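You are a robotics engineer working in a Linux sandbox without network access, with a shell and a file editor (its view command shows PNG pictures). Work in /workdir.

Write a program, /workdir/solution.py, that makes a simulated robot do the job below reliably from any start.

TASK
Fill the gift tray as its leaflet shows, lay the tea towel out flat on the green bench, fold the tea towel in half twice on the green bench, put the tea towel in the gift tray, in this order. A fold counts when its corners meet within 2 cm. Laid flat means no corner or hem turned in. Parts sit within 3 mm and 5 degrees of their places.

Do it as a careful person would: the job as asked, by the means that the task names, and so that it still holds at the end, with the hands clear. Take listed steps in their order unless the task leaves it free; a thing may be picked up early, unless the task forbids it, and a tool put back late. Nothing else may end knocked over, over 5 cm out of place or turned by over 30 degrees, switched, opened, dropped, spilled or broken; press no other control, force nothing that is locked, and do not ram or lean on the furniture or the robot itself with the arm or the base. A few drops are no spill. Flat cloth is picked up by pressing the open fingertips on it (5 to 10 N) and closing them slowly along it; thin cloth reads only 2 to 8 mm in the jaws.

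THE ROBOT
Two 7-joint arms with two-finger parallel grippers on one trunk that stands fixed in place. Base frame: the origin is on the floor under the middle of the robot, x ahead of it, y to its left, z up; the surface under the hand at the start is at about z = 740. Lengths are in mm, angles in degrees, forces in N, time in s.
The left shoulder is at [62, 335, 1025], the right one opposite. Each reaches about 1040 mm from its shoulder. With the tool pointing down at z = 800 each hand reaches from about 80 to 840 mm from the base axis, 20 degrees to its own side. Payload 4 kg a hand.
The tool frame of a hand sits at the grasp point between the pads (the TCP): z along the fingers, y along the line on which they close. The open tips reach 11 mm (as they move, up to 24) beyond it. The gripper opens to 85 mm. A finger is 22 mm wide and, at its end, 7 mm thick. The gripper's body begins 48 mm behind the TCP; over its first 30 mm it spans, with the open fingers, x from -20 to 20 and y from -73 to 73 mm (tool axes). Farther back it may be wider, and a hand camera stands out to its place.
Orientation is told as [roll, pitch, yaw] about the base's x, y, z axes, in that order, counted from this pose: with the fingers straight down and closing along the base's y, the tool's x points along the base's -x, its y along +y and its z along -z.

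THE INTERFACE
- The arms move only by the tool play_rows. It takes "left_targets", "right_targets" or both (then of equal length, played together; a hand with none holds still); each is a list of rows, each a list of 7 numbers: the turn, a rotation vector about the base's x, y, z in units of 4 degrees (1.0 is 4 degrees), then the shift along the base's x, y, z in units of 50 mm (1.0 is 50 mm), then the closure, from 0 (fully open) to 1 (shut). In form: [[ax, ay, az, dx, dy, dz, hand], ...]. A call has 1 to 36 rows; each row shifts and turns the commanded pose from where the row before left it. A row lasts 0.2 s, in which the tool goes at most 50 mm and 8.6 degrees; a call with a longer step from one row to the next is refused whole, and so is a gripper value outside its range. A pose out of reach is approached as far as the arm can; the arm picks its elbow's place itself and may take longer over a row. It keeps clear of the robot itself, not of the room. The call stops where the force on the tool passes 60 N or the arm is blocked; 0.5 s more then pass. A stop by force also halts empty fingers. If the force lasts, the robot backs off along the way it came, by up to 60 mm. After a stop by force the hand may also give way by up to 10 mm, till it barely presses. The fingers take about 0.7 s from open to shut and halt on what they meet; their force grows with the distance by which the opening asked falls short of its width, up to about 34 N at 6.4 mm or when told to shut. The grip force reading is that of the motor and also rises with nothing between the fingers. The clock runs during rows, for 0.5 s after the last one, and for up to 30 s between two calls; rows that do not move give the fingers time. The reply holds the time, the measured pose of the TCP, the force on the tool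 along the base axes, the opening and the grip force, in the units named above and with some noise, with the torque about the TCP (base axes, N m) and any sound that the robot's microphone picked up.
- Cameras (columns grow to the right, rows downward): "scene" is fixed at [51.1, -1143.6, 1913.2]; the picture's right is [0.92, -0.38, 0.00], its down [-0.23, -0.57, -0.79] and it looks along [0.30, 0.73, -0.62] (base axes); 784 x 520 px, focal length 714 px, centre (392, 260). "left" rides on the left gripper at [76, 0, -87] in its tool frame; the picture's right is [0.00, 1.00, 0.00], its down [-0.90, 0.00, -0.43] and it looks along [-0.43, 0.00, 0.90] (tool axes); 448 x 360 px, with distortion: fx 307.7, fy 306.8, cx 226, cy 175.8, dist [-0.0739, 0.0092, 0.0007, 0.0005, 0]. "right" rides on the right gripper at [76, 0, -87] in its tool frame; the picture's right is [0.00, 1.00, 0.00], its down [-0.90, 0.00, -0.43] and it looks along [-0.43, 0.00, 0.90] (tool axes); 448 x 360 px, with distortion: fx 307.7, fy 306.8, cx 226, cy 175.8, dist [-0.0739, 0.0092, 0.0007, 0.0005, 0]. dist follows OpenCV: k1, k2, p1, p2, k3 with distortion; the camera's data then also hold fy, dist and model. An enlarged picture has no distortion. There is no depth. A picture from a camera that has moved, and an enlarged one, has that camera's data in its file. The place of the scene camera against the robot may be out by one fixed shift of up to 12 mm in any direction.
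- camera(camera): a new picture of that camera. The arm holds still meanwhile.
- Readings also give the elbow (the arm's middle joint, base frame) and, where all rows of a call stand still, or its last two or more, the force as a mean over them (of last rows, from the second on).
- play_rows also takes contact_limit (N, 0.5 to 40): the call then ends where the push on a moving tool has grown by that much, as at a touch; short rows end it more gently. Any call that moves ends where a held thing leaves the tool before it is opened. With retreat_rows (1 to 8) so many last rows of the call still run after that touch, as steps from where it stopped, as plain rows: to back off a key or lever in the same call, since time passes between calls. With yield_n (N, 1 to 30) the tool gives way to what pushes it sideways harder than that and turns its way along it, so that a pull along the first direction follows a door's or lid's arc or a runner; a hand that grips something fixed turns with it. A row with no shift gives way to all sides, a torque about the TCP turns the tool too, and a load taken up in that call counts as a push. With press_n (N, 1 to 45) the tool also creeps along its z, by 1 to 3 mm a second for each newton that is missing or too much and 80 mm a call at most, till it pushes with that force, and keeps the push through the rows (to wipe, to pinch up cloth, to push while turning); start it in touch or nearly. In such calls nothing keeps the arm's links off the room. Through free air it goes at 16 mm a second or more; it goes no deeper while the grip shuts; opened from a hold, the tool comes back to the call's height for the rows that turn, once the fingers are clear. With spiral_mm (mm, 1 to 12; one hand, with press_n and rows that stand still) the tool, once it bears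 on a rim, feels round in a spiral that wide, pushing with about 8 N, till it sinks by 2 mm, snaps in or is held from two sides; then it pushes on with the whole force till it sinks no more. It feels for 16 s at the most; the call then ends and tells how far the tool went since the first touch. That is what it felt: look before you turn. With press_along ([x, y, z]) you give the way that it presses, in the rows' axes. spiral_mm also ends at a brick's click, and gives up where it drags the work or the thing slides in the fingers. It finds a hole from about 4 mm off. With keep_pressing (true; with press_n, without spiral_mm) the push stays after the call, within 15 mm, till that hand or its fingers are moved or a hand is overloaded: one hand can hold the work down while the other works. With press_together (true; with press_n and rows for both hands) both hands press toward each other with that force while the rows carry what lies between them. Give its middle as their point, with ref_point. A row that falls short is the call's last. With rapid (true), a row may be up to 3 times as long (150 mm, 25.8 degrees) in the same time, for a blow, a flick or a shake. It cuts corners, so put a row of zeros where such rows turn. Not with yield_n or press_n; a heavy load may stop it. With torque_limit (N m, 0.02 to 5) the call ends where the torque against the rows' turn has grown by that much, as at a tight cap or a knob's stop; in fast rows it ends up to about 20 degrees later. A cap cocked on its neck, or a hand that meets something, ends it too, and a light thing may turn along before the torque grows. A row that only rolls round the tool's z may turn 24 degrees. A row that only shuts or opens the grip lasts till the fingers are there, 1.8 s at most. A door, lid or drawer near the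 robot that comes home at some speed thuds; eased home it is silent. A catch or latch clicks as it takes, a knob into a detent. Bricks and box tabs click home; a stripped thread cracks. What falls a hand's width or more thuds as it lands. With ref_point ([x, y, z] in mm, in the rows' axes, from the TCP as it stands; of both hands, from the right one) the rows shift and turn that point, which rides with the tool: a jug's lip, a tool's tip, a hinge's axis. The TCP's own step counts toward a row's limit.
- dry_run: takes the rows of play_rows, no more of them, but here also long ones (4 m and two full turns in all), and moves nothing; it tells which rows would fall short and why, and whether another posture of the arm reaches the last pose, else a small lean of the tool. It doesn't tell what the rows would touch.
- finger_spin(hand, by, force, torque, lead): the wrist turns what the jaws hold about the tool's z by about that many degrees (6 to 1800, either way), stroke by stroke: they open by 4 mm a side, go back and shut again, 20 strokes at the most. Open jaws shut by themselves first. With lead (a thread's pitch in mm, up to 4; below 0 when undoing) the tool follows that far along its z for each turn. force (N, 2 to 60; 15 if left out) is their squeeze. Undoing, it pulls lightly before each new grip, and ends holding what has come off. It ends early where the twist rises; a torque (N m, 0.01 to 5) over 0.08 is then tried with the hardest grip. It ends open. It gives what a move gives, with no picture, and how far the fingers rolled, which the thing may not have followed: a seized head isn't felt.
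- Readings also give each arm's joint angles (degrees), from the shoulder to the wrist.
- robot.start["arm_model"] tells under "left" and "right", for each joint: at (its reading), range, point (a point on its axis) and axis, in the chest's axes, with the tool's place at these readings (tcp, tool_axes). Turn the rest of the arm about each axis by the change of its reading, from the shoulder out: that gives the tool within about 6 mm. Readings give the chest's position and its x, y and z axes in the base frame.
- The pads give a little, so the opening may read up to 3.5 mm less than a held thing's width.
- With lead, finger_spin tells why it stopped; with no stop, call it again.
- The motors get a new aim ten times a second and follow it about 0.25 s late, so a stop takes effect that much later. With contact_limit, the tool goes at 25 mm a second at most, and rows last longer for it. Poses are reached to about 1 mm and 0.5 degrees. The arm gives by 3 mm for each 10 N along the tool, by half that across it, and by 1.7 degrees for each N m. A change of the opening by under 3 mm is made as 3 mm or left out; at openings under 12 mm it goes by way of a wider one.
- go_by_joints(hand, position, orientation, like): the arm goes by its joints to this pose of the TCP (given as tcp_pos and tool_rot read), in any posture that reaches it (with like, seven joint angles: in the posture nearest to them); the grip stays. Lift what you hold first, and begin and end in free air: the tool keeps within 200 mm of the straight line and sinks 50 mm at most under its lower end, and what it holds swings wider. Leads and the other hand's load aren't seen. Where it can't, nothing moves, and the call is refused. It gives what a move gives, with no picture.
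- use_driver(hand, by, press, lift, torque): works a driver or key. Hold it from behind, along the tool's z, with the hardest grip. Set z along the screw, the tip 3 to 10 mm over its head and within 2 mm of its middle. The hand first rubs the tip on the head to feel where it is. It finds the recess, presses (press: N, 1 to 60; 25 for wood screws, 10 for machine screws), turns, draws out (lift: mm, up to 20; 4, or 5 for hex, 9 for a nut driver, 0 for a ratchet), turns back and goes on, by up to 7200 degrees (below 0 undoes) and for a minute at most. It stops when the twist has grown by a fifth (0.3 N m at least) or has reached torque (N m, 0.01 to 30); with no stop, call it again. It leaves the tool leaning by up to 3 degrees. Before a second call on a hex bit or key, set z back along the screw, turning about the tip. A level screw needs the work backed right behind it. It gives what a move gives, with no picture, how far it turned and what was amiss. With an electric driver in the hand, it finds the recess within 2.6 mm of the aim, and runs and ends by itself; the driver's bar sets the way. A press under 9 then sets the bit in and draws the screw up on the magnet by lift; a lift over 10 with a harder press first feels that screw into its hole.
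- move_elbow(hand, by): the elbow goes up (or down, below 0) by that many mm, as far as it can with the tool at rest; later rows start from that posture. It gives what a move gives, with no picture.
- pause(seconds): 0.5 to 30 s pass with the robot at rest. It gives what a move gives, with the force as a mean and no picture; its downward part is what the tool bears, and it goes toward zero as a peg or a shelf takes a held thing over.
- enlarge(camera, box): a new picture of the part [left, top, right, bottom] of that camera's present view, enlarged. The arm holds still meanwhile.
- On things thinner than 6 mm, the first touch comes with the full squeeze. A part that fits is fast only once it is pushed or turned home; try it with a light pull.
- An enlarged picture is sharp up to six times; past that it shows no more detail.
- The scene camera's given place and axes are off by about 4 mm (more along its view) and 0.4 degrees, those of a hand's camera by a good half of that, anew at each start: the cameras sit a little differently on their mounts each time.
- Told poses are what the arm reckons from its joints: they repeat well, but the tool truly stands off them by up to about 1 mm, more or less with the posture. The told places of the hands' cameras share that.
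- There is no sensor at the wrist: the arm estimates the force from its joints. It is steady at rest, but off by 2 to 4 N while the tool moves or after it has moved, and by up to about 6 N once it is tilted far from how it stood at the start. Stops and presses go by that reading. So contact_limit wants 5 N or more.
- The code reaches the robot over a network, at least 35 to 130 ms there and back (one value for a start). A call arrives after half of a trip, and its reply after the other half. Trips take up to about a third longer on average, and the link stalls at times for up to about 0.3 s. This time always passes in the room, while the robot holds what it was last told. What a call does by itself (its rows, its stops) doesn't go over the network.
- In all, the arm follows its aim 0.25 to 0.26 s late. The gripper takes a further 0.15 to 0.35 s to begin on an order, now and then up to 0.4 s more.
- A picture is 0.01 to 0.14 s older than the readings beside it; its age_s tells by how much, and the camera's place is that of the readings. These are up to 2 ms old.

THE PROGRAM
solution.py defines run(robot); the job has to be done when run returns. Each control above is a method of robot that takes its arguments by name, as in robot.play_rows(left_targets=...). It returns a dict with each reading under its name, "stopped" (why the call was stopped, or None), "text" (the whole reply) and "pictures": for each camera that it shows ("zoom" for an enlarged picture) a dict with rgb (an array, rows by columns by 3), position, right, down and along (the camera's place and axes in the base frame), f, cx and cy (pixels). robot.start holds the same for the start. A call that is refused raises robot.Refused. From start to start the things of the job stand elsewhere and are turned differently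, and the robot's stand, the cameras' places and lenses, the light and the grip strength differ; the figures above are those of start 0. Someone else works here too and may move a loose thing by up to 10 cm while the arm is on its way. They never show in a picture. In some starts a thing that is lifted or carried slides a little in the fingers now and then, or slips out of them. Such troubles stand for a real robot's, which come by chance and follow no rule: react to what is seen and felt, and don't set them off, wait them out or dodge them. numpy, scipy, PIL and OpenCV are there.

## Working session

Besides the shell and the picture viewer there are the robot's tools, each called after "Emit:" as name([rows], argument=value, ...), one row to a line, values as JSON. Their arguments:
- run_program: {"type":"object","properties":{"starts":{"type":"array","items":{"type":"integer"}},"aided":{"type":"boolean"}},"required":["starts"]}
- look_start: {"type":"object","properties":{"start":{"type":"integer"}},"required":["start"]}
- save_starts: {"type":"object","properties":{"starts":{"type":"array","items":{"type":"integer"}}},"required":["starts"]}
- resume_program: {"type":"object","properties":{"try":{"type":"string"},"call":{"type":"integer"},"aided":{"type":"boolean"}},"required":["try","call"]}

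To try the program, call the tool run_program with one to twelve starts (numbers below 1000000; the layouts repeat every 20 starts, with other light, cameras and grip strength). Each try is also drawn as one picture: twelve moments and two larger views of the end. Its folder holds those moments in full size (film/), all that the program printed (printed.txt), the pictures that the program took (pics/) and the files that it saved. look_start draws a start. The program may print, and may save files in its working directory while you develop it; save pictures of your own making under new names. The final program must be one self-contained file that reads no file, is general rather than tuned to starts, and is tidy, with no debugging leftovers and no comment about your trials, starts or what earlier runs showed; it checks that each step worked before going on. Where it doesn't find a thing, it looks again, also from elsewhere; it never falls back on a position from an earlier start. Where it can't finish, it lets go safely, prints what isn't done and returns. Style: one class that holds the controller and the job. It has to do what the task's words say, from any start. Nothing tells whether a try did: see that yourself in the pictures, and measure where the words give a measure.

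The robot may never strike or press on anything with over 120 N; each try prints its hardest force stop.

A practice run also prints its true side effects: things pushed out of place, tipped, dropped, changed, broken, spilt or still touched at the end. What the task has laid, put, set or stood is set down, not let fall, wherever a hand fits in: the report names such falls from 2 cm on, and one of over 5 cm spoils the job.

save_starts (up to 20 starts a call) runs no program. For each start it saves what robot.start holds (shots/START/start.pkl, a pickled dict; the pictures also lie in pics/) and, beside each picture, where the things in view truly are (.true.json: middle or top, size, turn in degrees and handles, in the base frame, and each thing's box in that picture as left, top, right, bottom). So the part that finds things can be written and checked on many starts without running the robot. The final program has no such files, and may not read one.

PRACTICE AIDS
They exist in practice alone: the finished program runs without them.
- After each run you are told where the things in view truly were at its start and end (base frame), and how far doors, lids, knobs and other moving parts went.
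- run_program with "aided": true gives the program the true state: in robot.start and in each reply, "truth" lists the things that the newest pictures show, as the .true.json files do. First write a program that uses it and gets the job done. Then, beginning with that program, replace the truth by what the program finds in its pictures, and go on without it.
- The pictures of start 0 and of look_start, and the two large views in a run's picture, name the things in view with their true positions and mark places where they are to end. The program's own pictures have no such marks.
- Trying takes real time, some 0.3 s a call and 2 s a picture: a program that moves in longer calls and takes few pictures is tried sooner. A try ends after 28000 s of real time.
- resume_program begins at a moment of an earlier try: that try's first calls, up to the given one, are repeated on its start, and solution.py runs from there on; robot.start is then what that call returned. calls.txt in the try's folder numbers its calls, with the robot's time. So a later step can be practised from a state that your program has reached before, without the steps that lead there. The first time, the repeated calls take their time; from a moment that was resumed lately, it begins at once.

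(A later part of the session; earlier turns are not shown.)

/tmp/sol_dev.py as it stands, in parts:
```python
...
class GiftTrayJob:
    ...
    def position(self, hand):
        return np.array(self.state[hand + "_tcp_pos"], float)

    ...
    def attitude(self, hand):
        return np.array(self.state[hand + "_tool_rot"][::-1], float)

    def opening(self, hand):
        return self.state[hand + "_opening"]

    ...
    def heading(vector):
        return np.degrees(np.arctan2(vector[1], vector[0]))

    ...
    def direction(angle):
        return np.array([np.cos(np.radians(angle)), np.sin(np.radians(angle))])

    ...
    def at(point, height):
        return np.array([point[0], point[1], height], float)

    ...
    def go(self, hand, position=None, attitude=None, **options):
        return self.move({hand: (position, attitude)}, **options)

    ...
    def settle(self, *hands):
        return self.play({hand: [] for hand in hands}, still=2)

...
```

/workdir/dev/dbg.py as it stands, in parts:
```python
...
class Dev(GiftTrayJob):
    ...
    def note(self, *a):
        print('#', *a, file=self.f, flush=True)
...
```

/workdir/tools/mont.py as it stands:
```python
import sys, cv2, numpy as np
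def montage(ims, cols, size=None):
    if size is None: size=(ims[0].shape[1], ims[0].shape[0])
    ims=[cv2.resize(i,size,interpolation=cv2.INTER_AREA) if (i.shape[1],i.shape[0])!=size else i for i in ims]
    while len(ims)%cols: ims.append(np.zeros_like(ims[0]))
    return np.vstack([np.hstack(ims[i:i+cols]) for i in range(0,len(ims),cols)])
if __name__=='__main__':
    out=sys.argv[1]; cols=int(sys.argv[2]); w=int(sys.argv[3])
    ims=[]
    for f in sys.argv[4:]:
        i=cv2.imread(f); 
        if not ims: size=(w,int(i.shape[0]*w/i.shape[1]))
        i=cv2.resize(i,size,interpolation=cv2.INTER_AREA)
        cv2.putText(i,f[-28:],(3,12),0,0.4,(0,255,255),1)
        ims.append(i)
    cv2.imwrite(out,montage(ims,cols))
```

```bash
cd /workdir; cat dev/dbg.py; echo ------; cat exp/f6.py; echo -----; cat exp/f8.py; echo -----; cat exp/f9.py; cat tools/build.py tools/res.sh
```

```text
import json, pickle, time, traceback
np.set_printoptions(precision=1, suppress=True, linewidth=250)
class Dev(GiftTrayJob):
    def __init__(self, robot):
        self.f = open('log.txt', 'w'); self.n = 0; self.truth = {}; self.t0 = time.time(); self.k = 0
        super().__init__(robot); self.take(robot.start)
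    def take(self, r):
        for o in r.get('truth') or []:
            self.truth[o['name'] + ('_top' if 'top' in o else '')] = o
    def note(self, *a):
        print('#', *a, file=self.f, flush=True)
    def call(self, control, **k):
        self.n += 1
        try: r = super().call(control, **k)
        except Exception as e:
            self.note('REFUSED', control, e); self.n -= 1; raise
        self.take(r)
        if 'left_tcp_pos' in r:
            hs = [h for h in HANDS if h + '_targets' in k or k.get('hand') == h] or HANDS
            o = {a: b for a, b in k.items() if 'targets' not in a}
            s = f"[{self.n} t{r['t']:.0f}] " + ('' if control == 'play_rows' else control + ' ') + (str(o) if o else '')
            for h in hs:
                s += f" {h[0].upper()} p{r[h+'_tcp_pos']} a{[round(v) for v in r[h+'_tool_rot'][::-1]]} F{r[h+'_wrist_force']} o{r[h+'_opening']} g{r[h+'_gripper_force']} j3={r[h+'_joint angles'][2]:.0f} j7={r[h+'_joint angles'][6]:.0f} ey={r[h+'_elbow'][1]:.0f}".replace(', ', ' ')
            extra = [l for l in r['text'].split('\n') if not l.startswith(('t:', 'left_', 'right_', 'chest', 'left joints', 'right joints'))]
            print(s, ' | '.join(extra), file=self.f, flush=True)
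        return r
    def dump(self, name, obj):
        self.k += 1; pickle.dump(obj, open(f'{self.k:03d}_{name}.pkl', 'wb'))
    def show(self, name, im):
        self.k += 1; cv2.imwrite(f'{self.k:03d}_{name}.jpg', np.clip(im, 0, 255).astype(np.uint8)[:, :, ::-1]); self.note('saved', f'{self.k:03d}_{name}')
    def true_towel(self):
        if not self.truth: return None
        t = self.truth.get('tea towel')
        if t: self.note('TRUE towel', np.array(t['own_corners']).astype(int).tolist(), t['lies_open'], t['top_z']); return np.array(t['own_corners'])
def run(robot):
    j = Dev(robot)
    try: experiment(j)
    except Exception: j.note(traceback.format_exc()); print('CRASH', traceback.format_exc()[-300:])
    j.note('real time', round(time.time() - j.t0))
def _debug_rings(self, picture, pts, share, score, args):
    self.dump('ring', ({k: v for k, v in picture.items() if k not in ('tint', 'free')}, args, self.mount_error, dict(self.truth))); self.k -= 1
    im = picture['rgb'].copy()
    im[picture['free'] < 0.5] //= 2
    for u, v in self.project(picture, pts[::2]):
        cv2.circle(im, (int(round(u)), int(round(v))), 1, (255, 0, 255), -1)
    cv2.putText(im, f'{share:.2f} {score:.2f}', (5, 350), 0, 0.6, (255, 255, 0), 2)
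    self.show('ring', im)
Dev.debug_rings = _debug_rings
NAMES = dict(zip(PARTS, ['candle tin', 'tin lid', 'match jar', 'jar cork', 'beeswax votive']))
def _true_part(self, name):
    o = self.truth.get(NAMES[name])
    if o: self.note('TRUE', name, o['centre'], o['foot_top_z'], 'tilt', o['tilt'], 'yaw', o['yaw'])
def _true_tray_frame(self, p):
    o = self.truth.get('gift tray')
    if not o: return None
    a = self.direction(o['yaw']); d = p[:2] - o['centre'][:2]
    return np.array([d @ a, d @ [-a[1], a[0]]])
Dev.true_part = _true_part; Dev.true_tray_frame = _true_tray_frame
def _snap(self, name, cams=('scene',), box=(170, 0, 690, 345)):
    for c in cams:
        r = self.call('enlarge', camera=c, box=list(box)) if c == 'scene' else self.call('camera', camera=c)
        self.show(name, r['pictures']['zoom' if c == 'scene' else c]['rgb'])
    return self.true_towel()
Dev.snap = _snap
def _xpinch(self, goals, width=42.0, rows=12, force=7):
    hands = list(goals)
    for h in hands: self.closure[h] = 1 - width / 85
    self.move({h: (self.at(p, max(860.0, self.position(h)[2])), (y, 0, 0)) for h, (p, y) in goals.items()})
    self.move({h: (self.at(p, 800.0), (y, 0, 0)) for h, (p, y) in goals.items()}, still=1)
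    for h, (p, y) in goals.items():
        self.go(h, self.at(p, 755.0), (y, 0, 0), contact_limit=6, step=5.0)
    vals = np.r_[[1 - width / 85] * 2, np.linspace(1 - width / 85, 1, rows), 1, 1]
    self.closure.update({h: 1.0 for h in hands})
    self.play_rows({h: [[0.0] * 6 + [v] for v in vals] for h in hands}, press_n=force)
Dev.xpinch = _xpinch

def _resume(self):
    for h in HANDS: self.closure[h] = 1.0 if self.opening(h) < 12 else 1 - min(self.opening(h) / 85, 1)
Dev.resume = _resume
def _hpinch(self, goals, force=7, lean=0):
    """goals: hand -> (hem point, inward unit, yaw, width, inner, stay)"""
    for h, (p, u, y, w, i, stay) in goals.items(): self.closure[h] = 1 - w / 85
    pos = {h: p + (i - w / 2) * u for h, (p, u, y, w, i, stay) in goals.items()}
    self.move({h: (self.at(pos[h], max(830.0, self.position(h)[2])), (g[2], 0, 0)) for h, g in goals.items()})
    self.move({h: (self.at(pos[h], 790.0), (g[2], 0, 0)) for h, g in goals.items()}, still=1)
    self.move({h: (self.at(pos[h], 742.0 + self.tip_length(g[3])), (g[2], 0, 0)) for h, g in goals.items()}, step=12)
    self.play({h: [] for h in goals}, still=3, press_n=force)
    n = 8; rows = {}
    for h, (p, u, y, w, i, stay) in goals.items():
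        ws = np.r_[np.linspace(w, 8, n), 0, 0, 0, 0]; d = -np.diff(np.r_[w, ws]) / 2 * stay
        rows[h] = [[0, 0, 0, *(a * u / 50), 0, 1 - b / 85] for a, b in zip(d, ws)]
        self.closure[h] = 1.0
    self.play_rows(rows, press_n=force)
    assert all(self.opening(h) > 1 for h in goals)
Dev.hpinch = _hpinch
def _arc(self, ends, rise, low=772.0):
    path = {}
    for h, q in ends.items():
        p = self.position(h); a = self.attitude(h); path[h] = []
        for t in np.linspace(0, 1, 21)[1:]:
            s = (1 - np.cos(np.pi * t)) / 2
            path[h].append((self.at(p[:2] + (q - p[:2]) * s, p[2] + (low - p[2]) * t + rise * np.sin(np.pi * t)), a))
    self.play(path, still=1)
Dev.arc = _arc
def _mpinch(self, goals, w=60.0, force=7, n=10):
    """goals: hand -> (xy, yaw)"""
    for h in goals: self.closure[h] = 1 - w / 85
    self.move({h: (self.at(g[0], max(830.0, self.position(h)[2])), (g[1], 0, 0)) for h, g in goals.items()})
    self.move({h: (self.at(g[0], 790.0), (g[1], 0, 0)) for h, g in goals.items()}, still=1)
    self.move({h: (self.at(g[0], 744.0 + self.tip_length(w)), (g[1], 0, 0)) for h, g in goals.items()}, step=12)
    self.play({h: [] for h in goals}, still=3, press_n=force)
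    ws = np.r_[np.linspace(w, 8, n), 0, 0, 0, 0]
    for h in goals: self.closure[h] = 1.0
    self.play_rows({h: [[0.0] * 6 + [1 - b / 85] for b in ws] for h in goals}, press_n=force)
    self.settle(*goals)
    self.note('pinch', [self.opening(h) for h in goals])
Dev.mpinch = _mpinch
def _corners(self, cam='right'):
    self.picture(cam); return np.array(self.truth['tea towel']['own_corners'])
Dev.corners = _corners
def _by(self, hands, d, **k):
    return self.move({h: (self.position(h) + d, None) for h in hands}, **k)
Dev.by = _by
def _carry(self, ends, peak, low=772.0, tail=25.0, step=15.0):
    path = {}
    n = int(max(np.linalg.norm(q - self.position(h)[:2]) for h, q in ends.items()) / step)
    for h, q in ends.items():
        p = self.position(h); a = self.attitude(h); L = np.linalg.norm(q - p[:2])
        s = np.arange(1, n + 1) / n
        z = np.interp(s, [0, 0.12, 0.4, 0.55, 1], [p[2], p[2] + 0.45 * peak, p[2] + peak, p[2] + peak, low])
        path[h] = [(self.at(p[:2] + (q - p[:2]) * u, v), a) for u, v in zip(s, z)]
    self.play(path, still=1)
Dev.carry = _carry
def _leaned(self, yaw, u, lean):
    a = np.array([yaw, 0.0, lean]); y = self.axes_of(a)[:, 1]
    if (y[:2] @ u) * y[2] < 0: a[2] = -lean
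    return a
Dev.leaned = _leaned
def _zoom(self, h, name='z', box=(134, 110, 314, 255)):
    self.show(name, self.call('enlarge', camera=h, box=list(box))['pictures']['zoom']['rgb'])
Dev.zoom = _zoom
def _unpinch(self, hands, w=85, force=8):
    for h in hands: self.closure[h] = 1 - w / 85
    self.play_rows({h: [[0.0] * 6 + [v] for v in np.r_[np.linspace(1, 1 - w / 85, 8), 1 - w / 85]] for h in hands}, press_n=force)
    self.by(hands, (0, 0, 60))
Dev.unpinch = _unpinch
def _lay(self, hands, u, hang, low, ratio=1.25, drag=20.0):
    z0 = self.position(hands[0])[2]; n = int(hang / 10)
    path = {h: [(self.position(h) + self.at(u * ratio * (z0 - low) * s, (low - z0) * s), self.attitude(h)) for s in np.arange(1, n + 1) / n] for h in hands}
    for h in hands: path[h] += [(path[h][-1][0] + self.at(u * drag * s, 0), self.attitude(h)) for s in (0.5, 1)]
    self.play(path, still=1)
Dev.lay = _lay
def _spread(self, c):
    return np.array([np.linalg.norm(c[a] - c[b]) for a, b in ((0, 1), (3, 2), (0, 3), (1, 2), (0, 2), (1, 3))])
Dev.spread = _spread
def _lean_to(self, hands, u, lean, by=(0, 0, 0), **k):
    goals = {}
    for h in hands:
        tip = self.position(h) + 24 * self.axes(h)[:, 2] + by
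        a = self.leaned(self.attitude(h)[0], -u, lean)
        goals[h] = (tip - 24 * self.axes_of(a)[:, 2], a)
    return self.move(goals, **k)
Dev.lean_to = _lean_to
def _let_go(self, hands, u):
    rows = {h: [[0, 0, 0, *(self.at(u * a, b) / 50), 1 - w / 85] for a, b, w in ((0, 1, 14), (0, 1, 14), (0, 1, 14), (0, 1, 14), (6, 3, 20), (8, 4, 20), (10, 6, 20), (12, 10, 20), (12, 20, 20))] for h in hands}
    for h in hands: self.closure[h] = 1 - 20 / 85
    self.play_rows(rows)
Dev.let_go = _let_go
def _variant(self):
    import os, random
    for k in range(40):
        try: os.mkdir(f'/workdir/tmp_v/{k}'); return k
        except FileExistsError: continue
        except Exception as e: self.note('R no shared dir', e); break
    return random.randrange(100, 200)
Dev.variant = _variant
def _touch(self, goals, w=85.0, force=7):
    for h in goals: self.closure[h] = 1 - w / 85
    self.move({h: (self.at(g[0], max(815.0, self.position(h)[2])), (g[1], *(g[2:] or (0, 0)))) for h, g in goals.items()})
    self.move({h: (self.at(g[0], 780.0), None) for h, g in goals.items()}, still=1)
    self.move({h: (self.at(g[0], 744.0 + self.tip_length(w)), None) for h, g in goals.items()}, step=12)
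    self.play({h: [] for h in goals}, still=3, press_n=force)
Dev.touch = _touch
def _close(self, hands, ws, force=7, **k):
    for h in hands: self.closure[h] = 1 - ws[-1] / 85
    self.play_rows({h: [[0.0] * 6 + [1 - b / 85] for b in ws] for h in hands}, press_n=force, **k)
Dev.close = _close
def _shut(self, hands, w, n=6):
    for h in hands: self.closure[h] = 1.0
    self.play_rows({h: [[0.0] * 6 + [1 - b / 85] for b in np.r_[np.linspace(w, 8, n), 0, 0, 0, 0]] for h in hands})
Dev.shut = _shut
def _tc(self): return np.array(self.truth['tea towel']['own_corners'])
Dev.tc = _tc
def _tips(self, goals, w=0.0, **k):
    """goals: hand -> (tip position or None, attitude or None)"""
    out = {}
    for h, (p, a) in goals.items():
        a = self.attitude(h) if a is None else np.asarray(a, float); n = self.tip_length(w)
        p = self.position(h) + n * self.axes(h)[:, 2] if p is None else np.asarray(p, float)
        out[h] = (p - n * self.axes_of(a)[:, 2], a)
    return self.move(out, **k)
Dev.tips = _tips
def _tip(self, h): return self.position(h) + 24 * self.axes(h)[:, 2]
Dev.tip = _tip
def _tpinch(self, goals, w=85.0, force=8, n=9):
    """goals: hand -> (xy, attitude)"""
    for h in goals: self.closure[h] = 1 - w / 85
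    self.tips({h: (self.at(g[0], 815.0), g[1]) for h, g in goals.items()}, w)
    self.tips({h: (self.at(g[0], 768.0), g[1]) for h, g in goals.items()}, w, still=1)
    self.tips({h: (self.at(g[0], 745.0 + 11 * abs(np.sin(np.radians(g[1][1])))), g[1]) for h, g in goals.items()}, w, step=12)
    self.play({h: [] for h in goals}, still=3, press_n=force)
    self.close(list(goals), np.r_[np.linspace(w, 8, n), 0, 0, 0, 0], force)
    self.note('R pinch', [self.opening(h) for h in goals], [self.tip(h) for h in goals])
Dev.tpinch = _tpinch
def _to_tray(self, spine, g, w=46, inner=32):
    L = ['left']; t = self.truth['gift tray']; a = self.direction(t['yaw']); mid = np.array(t['centre'][:2]) - 38 * a
    f = np.array([-a[1], a[0]]); f *= np.sign(f[0])
    self.hpinch({'left': (spine, g, self.heading(g) + (90 if g[1] > 0 else -90), w, inner, 0)}, force=8)
    self.zoom('left', box=(84, 90, 364, 315)); self.note('R spine', self.opening('left'), self.tc().astype(int).tolist())
    p = self.position('left')
    self.go('left', self.at(p[:2] + 60 * g, 880), step=25); self.go('left', self.at(p[:2] + 130 * g, 1070), step=25, still=2)
    self.snap('hang', ('left',))
    yaw = self.heading(f) + 90
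    self.tips({'left': (self.at(mid - 115 * f, 1045), self.leaned(yaw, -f, 15))}, step=20, still=3)
    self.tips({'left': (self.at(mid - 115 * f, 945), None)}, step=15, still=1)
    self.snap('over', ('left',))
    self.tips({'left': (self.at(mid + 70 * f, 760), self.leaned(yaw, -f, 25))}, step=14)
    self.by(L, self.at(12 * f, 0), step=6, still=1)
    self.snap('down', ('left',))
    self.let_go(L, f); self.rise(900)
    self.go('left', self.at(mid + (0, 10), 980), (yaw, 0, 0), still=2)
    c = self.snap('tray', ('left',)); self.note('R TRAY', self.n, self.spread(c))
Dev.to_tray = _to_tray
def _lean_att(self, att, u, lean):
    r = Rotation.from_rotvec(np.radians(lean) * np.array([-u[1], u[0], 0]))
    return Rotation.from_matrix(r.as_matrix() @ self.axes_of(att) @ DOWN).as_euler('xyz', degrees=True)[::-1]
Dev.lean_att = _lean_att
def _lean_to2(self, hands, u, lean, by=(0, 0, 0), **k):
    return self.tips({h: (self.tip(h) + by, self.lean_att(self.attitude(h), u, lean)) for h in hands}, **k)
Dev.lean_to2 = _lean_to2
def _carry2(self, ends, u, prof, lean=30, low=748.0, n=16):
    path = {}
    for h, q in ends.items():
        p = self.tip(h); a = self.attitude(h); path[h] = []
        for s in np.arange(1, n + 1) / n:
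            att = self.lean_att(a, u, lean * np.clip((s - 0.25) / 0.55, 0, 1))
            t = self.at(p[:2] + (q - p[:2]) * s, low + np.interp(s, *prof))
            path[h].append((t - 24 * self.axes_of(att)[:, 2], att))
    self.play(path, still=2)
Dev.carry2 = _carry2
def _fold2(self, side=1):
    j = self
    c = j.corners(); A, B, C, D = c[:, :2]
    e = j.unit(A + B - C - D); f = np.array([e[1], -e[0]]); y = j.heading(f); m = c[:, :2].mean(0) - (140 * f if side < 0 else 0)
    j.move({'left': ((m[0], 120, 960), (y, -24, 0)), 'right': ((m[0] + 130, m[1] - 20, 900), (y + 180, -12, 0))})
    j.tpinch({'left': (m + 22 * f, (y, -24, 0)), 'right': (m + 118 * f, (y + 180, -12, 0))}, 85, 8)
    j.zoom('left', box=(84, 90, 364, 315)); j.zoom('right', box=(84, 90, 364, 315)); c2 = j.tc(); j.note('R moved', (c2 - c)[:, :2] @ e, [j.opening(h) for h in HANDS])
    back = 400 - m[0]
    j.by(HANDS, j.at(-60 * e + 0.5 * back * f, 230), step=25)
    j.lean_to2(HANDS, e, 20, j.at(-70 * e + 0.5 * back * f, 0), step=25, still=2)
    j.snap('up', ('left',)); j.note('R', [j.opening(h) for h in HANDS])
    j.by(HANDS, (0, 0, -35), step=12)
    j.lay(HANDS, e, 150, 772, 1.05, 12)
    j.let_go(HANDS, e); j.rise(900)
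    j.move({'left': ((400, -60, 980), (90, 0, 0)), 'right': ((470, -400, 1050), (-90, 0, 0))}, still=2)
    c = j.snap('fold2', ('left',)); j.note('FOLD2', j.n, j.spread(c))
    return c, e, f
Dev.fold2 = _fold2
def _iron(self, h, p, yaw, force=10, rows=4):
    self.closure[h] = 1.0
    self.tips({h: (self.at(p, 800.0), (yaw, 0, 0))}, still=1)
    self.tips({h: (self.at(p, 748.0), (yaw, 0, 0))}, step=15)
    self.play({h: []}, still=rows, press_n=force)
    self.by([h], (0, 0, 50))
Dev.iron = _iron
def _lpinch(self, goals, force=8, n=8):
    """goals: hand -> (hem point, inward, yaw, width, inner, stay, lean)"""
    att = {h: self.lean_att((g[2], 0, 0), -g[1], g[6]) for h, g in goals.items()}
    pos = {h: g[0] + (g[4] - g[3] / 2) * g[1] for h, g in goals.items()}
    w = next(iter(goals.values()))[3]
    for h, g in goals.items(): self.closure[h] = 1 - g[3] / 85
    self.tips({h: (self.at(pos[h], 820.0), att[h]) for h in goals}, w)
    self.tips({h: (self.at(pos[h], 775.0), att[h]) for h in goals}, w, still=1)
    self.tips({h: (self.at(pos[h], 743.5 + (g[3] / 2 + 7) * np.sin(np.radians(g[6]))), att[h]) for h, g in goals.items()}, w, step=12)
    self.play({h: [] for h in goals}, still=3, press_n=force, press_along=[0, 0, -1])
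    rows = {}
    for h, (p, u, y, w, i, stay, lean) in goals.items():
        ws = np.r_[np.linspace(w, 8, n), 0, 0, 0, 0]; d = -np.diff(np.r_[w, ws]) / 2
        rows[h] = [[0, 0, 0, *(a * stay * u / 50), -a * np.sin(np.radians(lean)) / 50, 1 - b / 85] for a, b in zip(d, ws)]
        self.closure[h] = 1.0
    self.play_rows(rows, press_n=force, press_along=[0, 0, -1])
Dev.lpinch = _lpinch
------
def experiment(j):
    j.resume()
    c=j.corners(); A,B,C,D=c[:,:2]
    f=j.unit(B+C-A-D); e=j.unit(A+B-C-D); y=j.heading(e)
    j.hpinch({'left':(A-24*e,f,y+180,40,30,0.5),'right':(D+24*e,f,y,40,30,0.5)})
    j.zoom('left',box=(84,90,364,315)); j.zoom('right',box=(84,90,364,315)); c2=j.tc(); j.note('R moved',(c2-c).tolist(),[j.opening(h) for h in HANDS]); A,B,C,D=c2[:,:2]
    j.carry2({'left':B-24*e-30*f,'right':C+24*e-30*f},f,([0,0.13,0.43,0.57,0.87,1],[0,33,88,88,34,0]))
    j.zoom('left',box=(84,90,364,315)); j.zoom('right',box=(84,90,364,315)); c3=j.tc(); j.note('R moved',(c3-c2).tolist())
    j.let_go(HANDS,f); j.rise(900)
    j.move({'left':((450,120,950),(270,0,0)),'right':((450,-280,950),(90,0,0))},still=2)
    c=j.snap('fold1',HANDS); A,B,C,D=c[:,:2]; j.note('FOLD1',j.n,A-B,D-C)
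    if max(abs(A-B).max(),abs(D-C).max())<12:
        c,e,f=j.fold2(-1)
-----
def experiment(j):
    j.resume(); R=['right']; Z=(84,90,364,315)
    c=j.corners(); A,B,C,D=c[:,:2]
    e=j.unit(A+B-C-D); f=np.array([e[1],-e[0]]); y=j.heading(f)
    j.iron('left',B-14*e-14*f,270); c2=j.corners('left'); j.note('R iron',c[0],c2[0])
    j.go('left',(430,300,1000),None)
    A,B,C,D=c2[:,:2]
    j.hpinch({'right':((C+D)/2-60*f,e,y+180,46,36,0.5)},force=8)
    j.zoom('right',box=Z); c3=j.tc(); j.note('R moved',(c3-c2).tolist(),j.opening('right')); A,B,C,D=c3[:,:2]
    h=140
    j.carry2({'right':(A+B)/2-58*f-34*e},e,([0,0.1,0.43,0.57,0.88,1],[0,0.3*h,h,h,0.3*h,0]),lean=25,low=751,n=22)
    j.zoom('right',box=Z); j.true_towel()
    j.let_go(R,e); j.rise(860)
    j.go('right',(480,-60,1000),(-90,0,0),still=2)
    c=j.snap('fold2',R); j.note('FOLD2',j.n,j.spread(c))
-----
def experiment(j):
    j.resume(); v=j.variant(); L=['left']; Z=(84,90,364,315)
    c=j.corners(); k=c[:,:2].mean(0)
    j.go('right',(470,-400,1050),(-90,0,0))
    e=j.direction(91.5); f=np.array([e[1],-e[0]])
    j.picture('left'); t = j.truth.get('gift tray') or dict(yaw=-96,centre=[419,304]); a = j.direction(t['yaw']); mid = np.array(t['centre'][:2]) - 38 * a
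    g = np.array([-a[1], a[0]]); g *= np.sign(g[0])
    j.go('left',(480,-60,950),(0,0,0))
    j.lpinch({'left':(k-70*f-210*e,e,j.heading(f),(52,52)[v%2],(40,40)[v%2],0,(8,16)[v%2])})
    j.zoom('left', box=Z); j.note('R spine', v, j.opening('left'), (j.tc()-c).astype(int).tolist(), j.tip('left'), j.state['left_wrist_force'])
    j.by(L,(0,0,30),step=10,still=2); j.zoom('left', box=Z); j.note('R lifted',j.opening('left'), (j.tc()-c).astype(int).tolist())
    if j.opening('left')<3.3: return
    p = j.position('left')
    j.go('left', j.at(p[:2] + 50 * e, 880), (0,0,0), step=25); j.go('left', j.at(p[:2] + 130 * e, 1070), step=25, still=2)
    j.snap('hang', L)
    yaw = j.heading(g) + 90
    j.tips({'left': (j.at(mid, 1045), (yaw,0,0))}, step=20)
    j.call('move_elbow',hand='left',by=200)
    j.tips({'left': (j.at(mid - 165 * g, 1000), j.lean_att((yaw,0,0), g, 20))}, step=15, still=3)
    j.tips({'left': (j.at(mid - 165 * g, 942), None)}, step=15, still=2)
    j.tips({'left': (j.at(mid - 105 * g, 935), None)}, step=12)
    j.snap('over', L)
    j.tips({'left': (j.at(mid + 65 * g, 765), j.lean_att((yaw,0,0), g, 25))}, step=14)
    j.tips({'left': (j.at(mid + 80 * g, 757),None)}, step=6, still=1)
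    j.snap('down', L)
    j.let_go(L, g); j.rise(900)
    j.go('left', j.at(mid + (0, 10), 980), (yaw, 0, 0), still=2)
    c = j.snap('tray', L); j.note('R TRAY', j.n, j.spread(c))
import sys,glob
# build.py EXPERIMENT -> dev build ; build.py final -> clean build
src=''.join(open(f).read() for f in sorted(glob.glob('/workdir/dev/[0-9][0-9]_*.py')))
if sys.argv[1]=='final':
    src=''.join(l for l in src.splitlines(True) if '#DBG' not in l)+'\n\ndef run(robot):\n    GiftTrayJob(robot).run()\n'
else:
    src+=open('/workdir/dev/dbg.py').read()+open(f'/workdir/exp/{sys.argv[1]}.py').read()
out=sys.argv[2] if len(sys.argv)>2 else '/workdir/solution.py'
open(out,'w').write(src); compile(src,out,'exec')
#!/bin/bash
# res.sh [runs] [cols] [width]: result lines + montage of the newest runs
cd /workdir; ds=$(ls -d runs/*/ | tail -${1:-1}); pics=""
for d in $ds; do echo $d $(date +%H:%M) calls $(wc -l < $d/calls.txt)
grep -e '^# R ' -e 'TRUE' -e FOLD -e reach -e 'left the' -e leant -e Error -e REFUSED -e 'real time' $d/log.txt | cut -c1-200; pics="$pics $(ls $d*.jpg 2>/dev/null)"; done
python3 tools/mont.py view/a.png ${2:-4} ${3:-400} $pics
```

```bash
cd /workdir; cat > exp/g1.py <<'EOF'
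def experiment(j):
    j.resume(); v=j.variant(); L=['left']; Z=(84,90,364,315)
    c=j.corners(); k=c[:,:2].mean(0)
    j.go('right',(470,-400,1050),(-90,0,0))
    e=j.direction(91.5); f=np.array([e[1],-e[0]])
    j.go('left',(480,-60,950),(0,0,0))
    s=k-70*f-210*e; y=j.heading(f)
    if v==0: j.tpinch({'left':(s+55*e,(y,0,0))},85,9)
    if v==1: j.lpinch({'left':(s,e,y,76,64,0,6)},n=10)
    if v==2: j.lpinch({'left':(s,e,y,56,44,1,26)})
    if v==3: j.tpinch({'left':(s+30*e,(y+90,0,0))},70,9)
    j.zoom('left', box=Z); j.note('R spine', v, j.opening('left'), (j.tc()-c).astype(int).tolist(), j.tip('left'), j.state['left_wrist_force'])
    j.by(L,(0,0,40),step=14,still=2); j.zoom('left', box=Z); j.note('R lifted',j.opening('left'), (j.tc()-c).astype(int).tolist())
    p = j.position('left')
    j.go('left', j.at(p[:2] + 50 * e, 900), (j.attitude('left')[0],0,0), step=25); j.go('left', j.at(p[:2] + 130 * e, 1050), step=25, still=2)
    j.note('R high',j.opening('left')); j.snap('hang')
EOF
rm -rf tmp_v/*; python3 tools/build.py g1
```

```text
(no output)
```

Emit:
resume_program(try="runs/039_start7", call=329, aided=true)

```text
start 7: the program ran to its end; ended at 455 s after 14 calls; force stops 0; side effects: gift towel is still touched; picture: runs/044_start7/film.png
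truly, at the start (base frame, mm): gift tray middle [419.0, 304.0, 755.0], turned -96.0 degrees; candle tin middle [538.0, 96.0, 761.0], turned -69.0 degrees; match jar middle [608.0, 135.0, 769.0], turned -74.0 degrees; beeswax votive middle [452.0, 69.0, 765.0], turned 117.0 degrees; tin lid middle [286.0, 15.0, 746.0], turned -87.0 degrees; jar cork middle [370.0, 39.0, 751.0], turned 32.0 degrees; tea towel middle [380.0, -123.0, 761.0], its own corners [[476.0, -21.0, 751.0], [485.0, -76.0, 746.0], [312.0, -248.0, 741.0], [407.0, -42.0, 762.0]], 21% lying open; green bench top [588.0, -244.0, 740.0], turned -90.0 degrees; gift tray top [422.0, 342.0, 744.0], turned -96.0 degrees; gift tray leaflet middle [761.0, 136.0, 873.0], turned -94.0 degrees
truly, at the end (base frame, mm): gift tray middle [419.0, 304.0, 755.0], turned -96.0 degrees; candle tin middle [491.0, 201.0, 769.0], turned -69.0 degrees; match jar middle [406.0, 209.0, 777.0], turned -74.0 degrees; beeswax votive middle [325.0, 217.0, 773.0], turned 117.0 degrees; tin lid middle [491.0, 201.0, 787.0], turned -87.0 degrees; jar cork middle [406.0, 209.0, 808.0], turned 32.0 degrees; tea towel middle [512.0, 83.0, 975.0], its own corners [[582.0, 105.0, 864.0], [575.0, 84.0, 857.0], [573.0, 123.0, 923.0], [574.0, 93.0, 899.0]], 7% lying open; green bench top [588.0, -244.0, 740.0], turned -90.0 degrees; gift tray top [423.0, 342.0, 744.0], turned -96.0 degrees; yellow t-shirt middle [472.0, -568.0, 775.0], its own corners (two of the hem, then the upper outer ends) [[392.0, -564.0, 743.0], [468.0, -546.0, 742.0], [490.0, -667.0, 741.0], [412.0, -496.0, 743.0]], the middle of its top edge [565.0, -621.0, 742.0], 17% lying open; gift tray leaflet middle [761.0, 136.0, 873.0], turned -94.0 degrees
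```

Emit:
resume_program(try="runs/039_start7", call=329, aided=true)

```text
start 7: the program ran to its end; ended at 460 s after 14 calls; force stops 0; side effects: gift towel is still touched; picture: runs/045_start7/film.png
truly, at the start (base frame, mm): gift tray middle [419.0, 304.0, 755.0], turned -96.0 degrees; candle tin middle [538.0, 96.0, 761.0], turned -69.0 degrees; match jar middle [608.0, 135.0, 769.0], turned -74.0 degrees; beeswax votive middle [452.0, 69.0, 765.0], turned 117.0 degrees; tin lid middle [286.0, 15.0, 746.0], turned -87.0 degrees; jar cork middle [370.0, 39.0, 751.0], turned 32.0 degrees; tea towel middle [380.0, -123.0, 761.0], its own corners [[476.0, -21.0, 751.0], [485.0, -76.0, 746.0], [312.0, -248.0, 741.0], [407.0, -42.0, 762.0]], 21% lying open; green bench top [588.0, -244.0, 740.0], turned -90.0 degrees; gift tray top [422.0, 342.0, 744.0], turned -96.0 degrees; gift tray leaflet middle [761.0, 136.0, 873.0], turned -94.0 degrees
truly, at the end (base frame, mm): gift tray middle [419.0, 304.0, 755.0], turned -96.0 degrees; candle tin middle [491.0, 201.0, 769.0], turned -69.0 degrees; match jar middle [406.0, 209.0, 777.0], turned -74.0 degrees; beeswax votive middle [325.0, 217.0, 773.0], turned 117.0 degrees; tin lid middle [491.0, 201.0, 787.0], turned -87.0 degrees; jar cork middle [406.0, 209.0, 808.0], turned 32.0 degrees; tea towel middle [512.0, 46.0, 934.0], its own corners [[575.0, 34.0, 809.0], [588.0, 35.0, 824.0], [581.0, 52.0, 866.0], [566.0, 38.0, 840.0]], 7% lying open; green bench top [588.0, -244.0, 740.0], turned -90.0 degrees; gift tray top [423.0, 342.0, 744.0], turned -96.0 degrees; yellow t-shirt middle [472.0, -568.0, 775.0], its own corners (two of the hem, then the upper outer ends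) [[392.0, -564.0, 743.0], [468.0, -546.0, 742.0], [490.0, -667.0, 741.0], [412.0, -496.0, 743.0]], the middle of its top edge [565.0, -621.0, 742.0], 17% lying open; gift tray leaflet middle [761.0, 136.0, 873.0], turned -94.0 degrees
```

Emit:
resume_program(try="runs/039_start7", call=329, aided=true)

```text
start 7: the program ran to its end; ended at 453 s after 14 calls; force stops 0; side effects: gift towel is still touched; picture: runs/046_start7/film.png
truly, at the start (base frame, mm): gift tray middle [419.0, 304.0, 755.0], turned -96.0 degrees; candle tin middle [538.0, 96.0, 761.0], turned -69.0 degrees; match jar middle [608.0, 135.0, 769.0], turned -74.0 degrees; beeswax votive middle [452.0, 69.0, 765.0], turned 117.0 degrees; tin lid middle [286.0, 15.0, 746.0], turned -87.0 degrees; jar cork middle [370.0, 39.0, 751.0], turned 32.0 degrees; tea towel middle [380.0, -123.0, 761.0], its own corners [[476.0, -21.0, 751.0], [485.0, -76.0, 746.0], [312.0, -248.0, 741.0], [407.0, -42.0, 762.0]], 21% lying open; green bench top [588.0, -244.0, 740.0], turned -90.0 degrees; gift tray top [422.0, 342.0, 744.0], turned -96.0 degrees; gift tray leaflet middle [761.0, 136.0, 873.0], turned -94.0 degrees
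truly, at the end (base frame, mm): gift tray middle [419.0, 304.0, 755.0], turned -96.0 degrees; candle tin middle [491.0, 201.0, 769.0], turned -69.0 degrees; match jar middle [406.0, 209.0, 777.0], turned -74.0 degrees; beeswax votive middle [325.0, 217.0, 773.0], turned 117.0 degrees; tin lid middle [491.0, 201.0, 787.0], turned -87.0 degrees; jar cork middle [406.0, 209.0, 808.0], turned 32.0 degrees; tea towel middle [507.0, 56.0, 927.0], its own corners [[563.0, 62.0, 801.0], [568.0, 49.0, 809.0], [570.0, 80.0, 844.0], [564.0, 65.0, 832.0]], 6% lying open; green bench top [588.0, -244.0, 740.0], turned -90.0 degrees; gift tray top [423.0, 342.0, 744.0], turned -96.0 degrees; yellow t-shirt middle [472.0, -568.0, 775.0], its own corners (two of the hem, then the upper outer ends) [[392.0, -564.0, 743.0], [468.0, -546.0, 742.0], [490.0, -667.0, 741.0], [412.0, -496.0, 743.0]], the middle of its top edge [565.0, -621.0, 742.0], 17% lying open; gift tray leaflet middle [761.0, 136.0, 873.0], turned -94.0 degrees
```

Emit:
resume_program(try="runs/039_start7", call=329, aided=true)

```text
start 7: the program ran to its end; ended at 456 s after 14 calls; force stops 0; side effects: gift towel is still touched; picture: runs/047_start7/film.png
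truly, at the start (base frame, mm): gift tray middle [419.0, 304.0, 755.0], turned -96.0 degrees; candle tin middle [538.0, 96.0, 761.0], turned -69.0 degrees; match jar middle [608.0, 135.0, 769.0], turned -74.0 degrees; beeswax votive middle [452.0, 69.0, 765.0], turned 117.0 degrees; tin lid middle [286.0, 15.0, 746.0], turned -87.0 degrees; jar cork middle [370.0, 39.0, 751.0], turned 32.0 degrees; tea towel middle [380.0, -123.0, 761.0], its own corners [[476.0, -21.0, 751.0], [485.0, -76.0, 746.0], [312.0, -248.0, 741.0], [407.0, -42.0, 762.0]], 21% lying open; green bench top [588.0, -244.0, 740.0], turned -90.0 degrees; gift tray top [422.0, 342.0, 744.0], turned -96.0 degrees; gift tray leaflet middle [761.0, 136.0, 873.0], turned -94.0 degrees
truly, at the end (base frame, mm): gift tray middle [419.0, 304.0, 755.0], turned -96.0 degrees; candle tin middle [491.0, 201.0, 769.0], turned -69.0 degrees; match jar middle [406.0, 209.0, 777.0], turned -74.0 degrees; beeswax votive middle [325.0, 217.0, 773.0], turned 117.0 degrees; tin lid middle [491.0, 201.0, 787.0], turned -87.0 degrees; jar cork middle [406.0, 209.0, 808.0], turned 32.0 degrees; tea towel middle [511.0, 47.0, 902.0], its own corners [[518.0, -52.0, 741.0], [564.0, 15.0, 816.0], [503.0, 66.0, 882.0], [520.0, 108.0, 777.0]], 13% lying open; green bench top [588.0, -244.0, 740.0], turned -90.0 degrees; gift tray top [423.0, 342.0, 744.0], turned -96.0 degrees; yellow t-shirt middle [472.0, -568.0, 775.0], its own corners (two of the hem, then the upper outer ends) [[392.0, -564.0, 743.0], [468.0, -546.0, 742.0], [490.0, -667.0, 741.0], [412.0, -496.0, 743.0]], the middle of its top edge [565.0, -621.0, 742.0], 17% lying open; gift tray leaflet middle [761.0, 136.0, 873.0], turned -94.0 degrees
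```

```bash
cd /workdir; tools/res.sh 4 3 480
```

```text
runs/044_start7/ 21:46 calls 343
# R pinch [8.8] [array([513.8, -55.5, 746.2])]
# R spine 0 8.8 [[-1, -5, 1], [-1, -6, 2], [2, -42, 2], [1, -28, 2]] [513.8 -55.5 746.2] [1.5, -1.3, 9.2]
# R lifted 8.4 [[0, -8, 1], [-1, -9, 2], [2, -50, 2], [1, -36, 1]]
# R high 8.4
# TRUE towel [[581, 104, 863], [575, 83, 857], [573, 123, 923], [573, 92, 899]] 0.07 1062.0
# real time 103
runs/045_start7/ 21:46 calls 343
# R spine 1 7.6 [[1, -3, 0], [0, -2, 0], [4, -14, 4], [0, -3, 0]] [515.5 -79.9 742.5] [1.2, 2.1, 8.0]
# R lifted 4.0 [[1, -3, 1], [0, -3, 1], [5, -25, 4], [0, -11, 0]]
# R high 4.0
# TRUE towel [[575, 32, 810], [589, 33, 824], [581, 51, 866], [566, 37, 840]] 0.07 1052.0
# real time 108
runs/046_start7/ 21:46 calls 343
# R spine 2 6.0 [[0, 20, 0], [0, 20, 0], [-1, 18, 0], [-1, 19, 0]] [513.5 -63.2 743.7] [2.2, -3.1, 8.6]
# R lifted 4.3 [[0, 20, 1], [-1, 21, 1], [-1, 9, 4], [-2, 13, -1]]
# R high 4.3
# TRUE towel [[563, 61, 801], [568, 48, 809], [570, 80, 844], [564, 65, 832]] 0.06 1043.0
# real time 62
runs/047_start7/ 21:46 calls 343
# R pinch [13.9] [array([514.3, -78.5, 744.5])]
# R spine 3 13.9 [[-3, -11, 0], [-4, -10, 0], [-2, -11, -2], [-2, -12, -1]] [514.3 -78.5 744.5] [1.9, 0.3, 9.0]
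# R lifted 13.9 [[-2, -15, 0], [-3, -14, -1], [-2, -16, -4], [-2, -16, -2]]
# R high 13.9
# TRUE towel [[519, -52, 741], [565, 16, 816], [504, 66, 882], [522, 107, 777]] 0.13 1046.0
# real time 81
```

View /workdir/view/a.png

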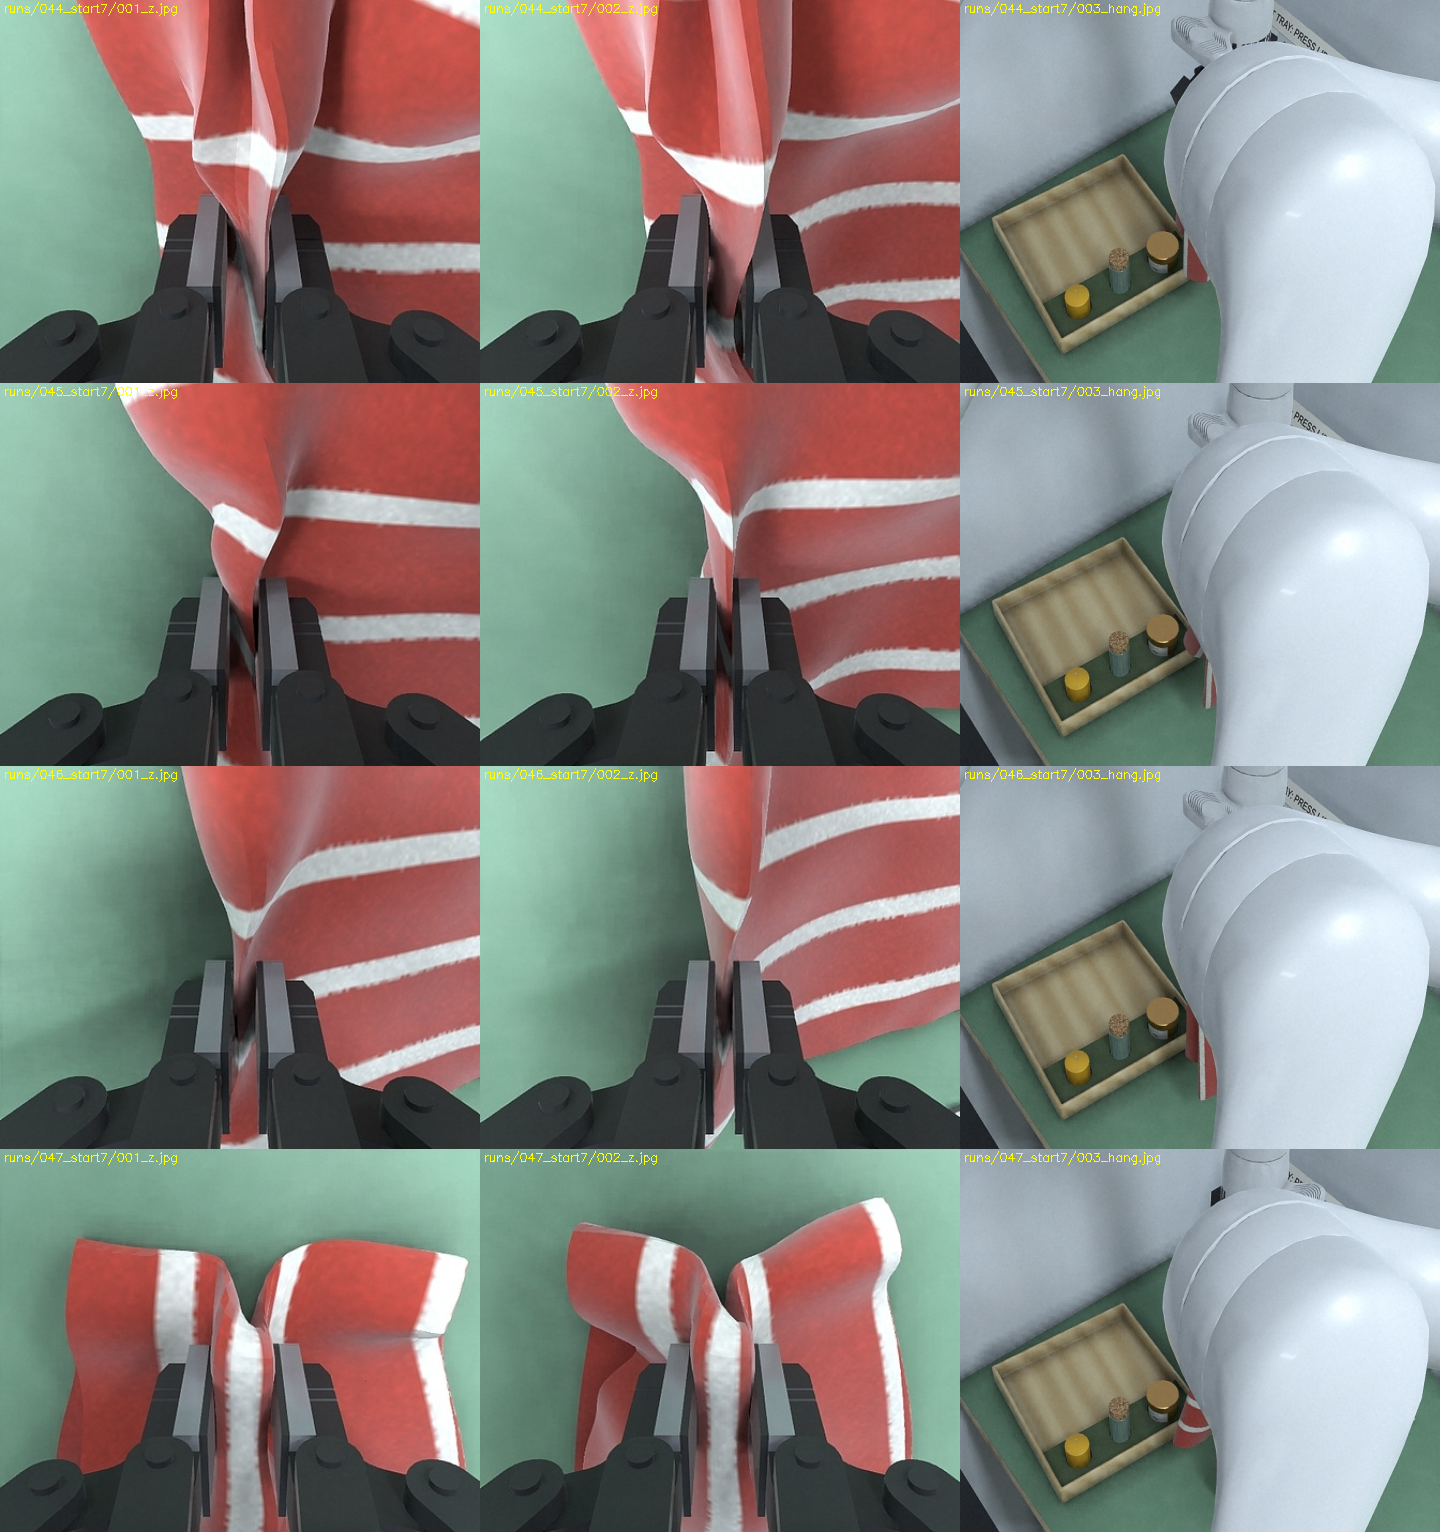

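```bash
cd /workdir; cat > exp/g2.py <<'EOF'
def experiment(j):
    j.resume(); v=j.variant(); L=['left']; Z=(84,90,364,315)
    c=j.corners(); k=c[:,:2].mean(0)
    j.go('right',(470,-400,1050),(-90,0,0))
    e=j.direction(91.5); f=np.array([e[1],-e[0]])
    j.go('left',(480,-60,950),(0,0,0))
    s=k-70*f-210*e; y=j.heading(f)
    if v==0:
        j.iron('left',s+7*e,y,12); j.settle('left'); j.zoom('left', box=Z); j.note('R ironed',(j.tc()-c).astype(int).tolist())
        j.lpinch({'left':(s-2*e,e,y,46,32,0,0)})
    if v==1:
        for d in (-30,30,0): j.iron('left',s+7*e+d*f,y,12)
        j.settle('left'); j.zoom('left', box=Z); j.note('R ironed',(j.tc()-c).astype(int).tolist())
        j.lpinch({'left':(s-2*e,e,y,50,38,0.5,6)})
    if v==2:
        j.lpinch({'left':(k-60*f+4*e,-e,y,54,44,0.5,6)}); e=-e
    j.zoom('left', box=Z); j.note('R spine', v, j.opening('left'), (j.tc()-c).astype(int).tolist(), j.tip('left'), j.state['left_wrist_force'])
    j.by(L,(0,0,40),step=14,still=2); j.zoom('left', box=Z); j.note('R lifted',j.opening('left'), (j.tc()-c).astype(int).tolist())
    p = j.position('left')
    j.go('left', j.at(p[:2] + 50 * e, 900), (j.attitude('left')[0],0,0), step=25); j.go('left', j.at(p[:2] + 130 * e, 1050), step=25, still=2)
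    j.note('R high',j.opening('left')); j.snap('hang',L)
EOF
rm -rf tmp_v/*; python3 tools/build.py g2
```

```text
(no output)
```

Emit:
resume_program(try="runs/039_start7", call=329, aided=true)

```text
start 7: the program ran to its end; ended at 465 s after 20 calls; force stops 0; side effects: gift towel is still touched; picture: runs/048_start7/film.png
truly, at the start (base frame, mm): gift tray middle [419.0, 304.0, 755.0], turned -96.0 degrees; candle tin middle [538.0, 96.0, 761.0], turned -69.0 degrees; match jar middle [608.0, 135.0, 769.0], turned -74.0 degrees; beeswax votive middle [452.0, 69.0, 765.0], turned 117.0 degrees; tin lid middle [286.0, 15.0, 746.0], turned -87.0 degrees; jar cork middle [370.0, 39.0, 751.0], turned 32.0 degrees; tea towel middle [380.0, -123.0, 761.0], its own corners [[476.0, -21.0, 751.0], [485.0, -76.0, 746.0], [312.0, -248.0, 741.0], [407.0, -42.0, 762.0]], 21% lying open; green bench top [588.0, -244.0, 740.0], turned -90.0 degrees; gift tray top [422.0, 342.0, 744.0], turned -96.0 degrees; gift tray leaflet middle [761.0, 136.0, 873.0], turned -94.0 degrees
truly, at the end (base frame, mm): gift tray middle [419.0, 304.0, 755.0], turned -96.0 degrees; candle tin middle [491.0, 201.0, 769.0], turned -69.0 degrees; match jar middle [406.0, 209.0, 777.0], turned -74.0 degrees; beeswax votive middle [325.0, 217.0, 773.0], turned 117.0 degrees; tin lid middle [491.0, 201.0, 787.0], turned -87.0 degrees; jar cork middle [406.0, 209.0, 808.0], turned 32.0 degrees; tea towel middle [503.0, 25.0, 899.0], its own corners [[458.0, -35.0, 746.0], [573.0, 24.0, 807.0], [560.0, 37.0, 838.0], [446.0, 62.0, 762.0]], 11% lying open; green bench top [588.0, -244.0, 740.0], turned -90.0 degrees; gift tray top [423.0, 342.0, 744.0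], turned -96.0 degrees; yellow t-shirt middle [472.0, -568.0, 775.0], its own corners (two of the hem, then the upper outer ends) [[392.0, -564.0, 743.0], [468.0, -546.0, 742.0], [490.0, -667.0, 741.0], [412.0, -496.0, 743.0]], the middle of its top edge [565.0, -621.0, 742.0], 17% lying open; gift tray leaflet middle [761.0, 136.0, 873.0], turned -94.0 degrees
```

Emit:
resume_program(try="runs/039_start7", call=329, aided=true)

```text
start 7: the program ran to its end; ended at 468 s after 28 calls; force stops 0; side effects: gift towel is still touched; picture: runs/049_start7/film.png
truly, at the start (base frame, mm): gift tray middle [419.0, 304.0, 755.0], turned -96.0 degrees; candle tin middle [538.0, 96.0, 761.0], turned -69.0 degrees; match jar middle [608.0, 135.0, 769.0], turned -74.0 degrees; beeswax votive middle [452.0, 69.0, 765.0], turned 117.0 degrees; tin lid middle [286.0, 15.0, 746.0], turned -87.0 degrees; jar cork middle [370.0, 39.0, 751.0], turned 32.0 degrees; tea towel middle [380.0, -123.0, 761.0], its own corners [[476.0, -21.0, 751.0], [485.0, -76.0, 746.0], [312.0, -248.0, 741.0], [407.0, -42.0, 762.0]], 21% lying open; green bench top [588.0, -244.0, 740.0], turned -90.0 degrees; gift tray top [422.0, 342.0, 744.0], turned -96.0 degrees; gift tray leaflet middle [761.0, 136.0, 873.0], turned -94.0 degrees
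truly, at the end (base frame, mm): gift tray middle [419.0, 304.0, 755.0], turned -96.0 degrees; candle tin middle [491.0, 201.0, 769.0], turned -69.0 degrees; match jar middle [406.0, 209.0, 777.0], turned -74.0 degrees; beeswax votive middle [325.0, 217.0, 773.0], turned 117.0 degrees; tin lid middle [491.0, 201.0, 787.0], turned -87.0 degrees; jar cork middle [406.0, 209.0, 808.0], turned 32.0 degrees; tea towel middle [512.0, 45.0, 921.0], its own corners [[574.0, 46.0, 806.0], [578.0, 32.0, 810.0], [564.0, 57.0, 842.0], [556.0, 39.0, 804.0]], 7% lying open; green bench top [588.0, -244.0, 740.0], turned -90.0 degrees; gift tray top [423.0, 342.0, 744.0], turned -96.0 degrees; yellow t-shirt middle [472.0, -568.0, 775.0], its own corners (two of the hem, then the upper outer ends) [[392.0, -564.0, 743.0], [468.0, -546.0, 742.0], [490.0, -667.0, 741.0], [412.0, -496.0, 743.0]], the middle of its top edge [565.0, -621.0, 742.0], 17% lying open; gift tray leaflet middle [761.0, 136.0, 873.0], turned -94.0 degrees
```

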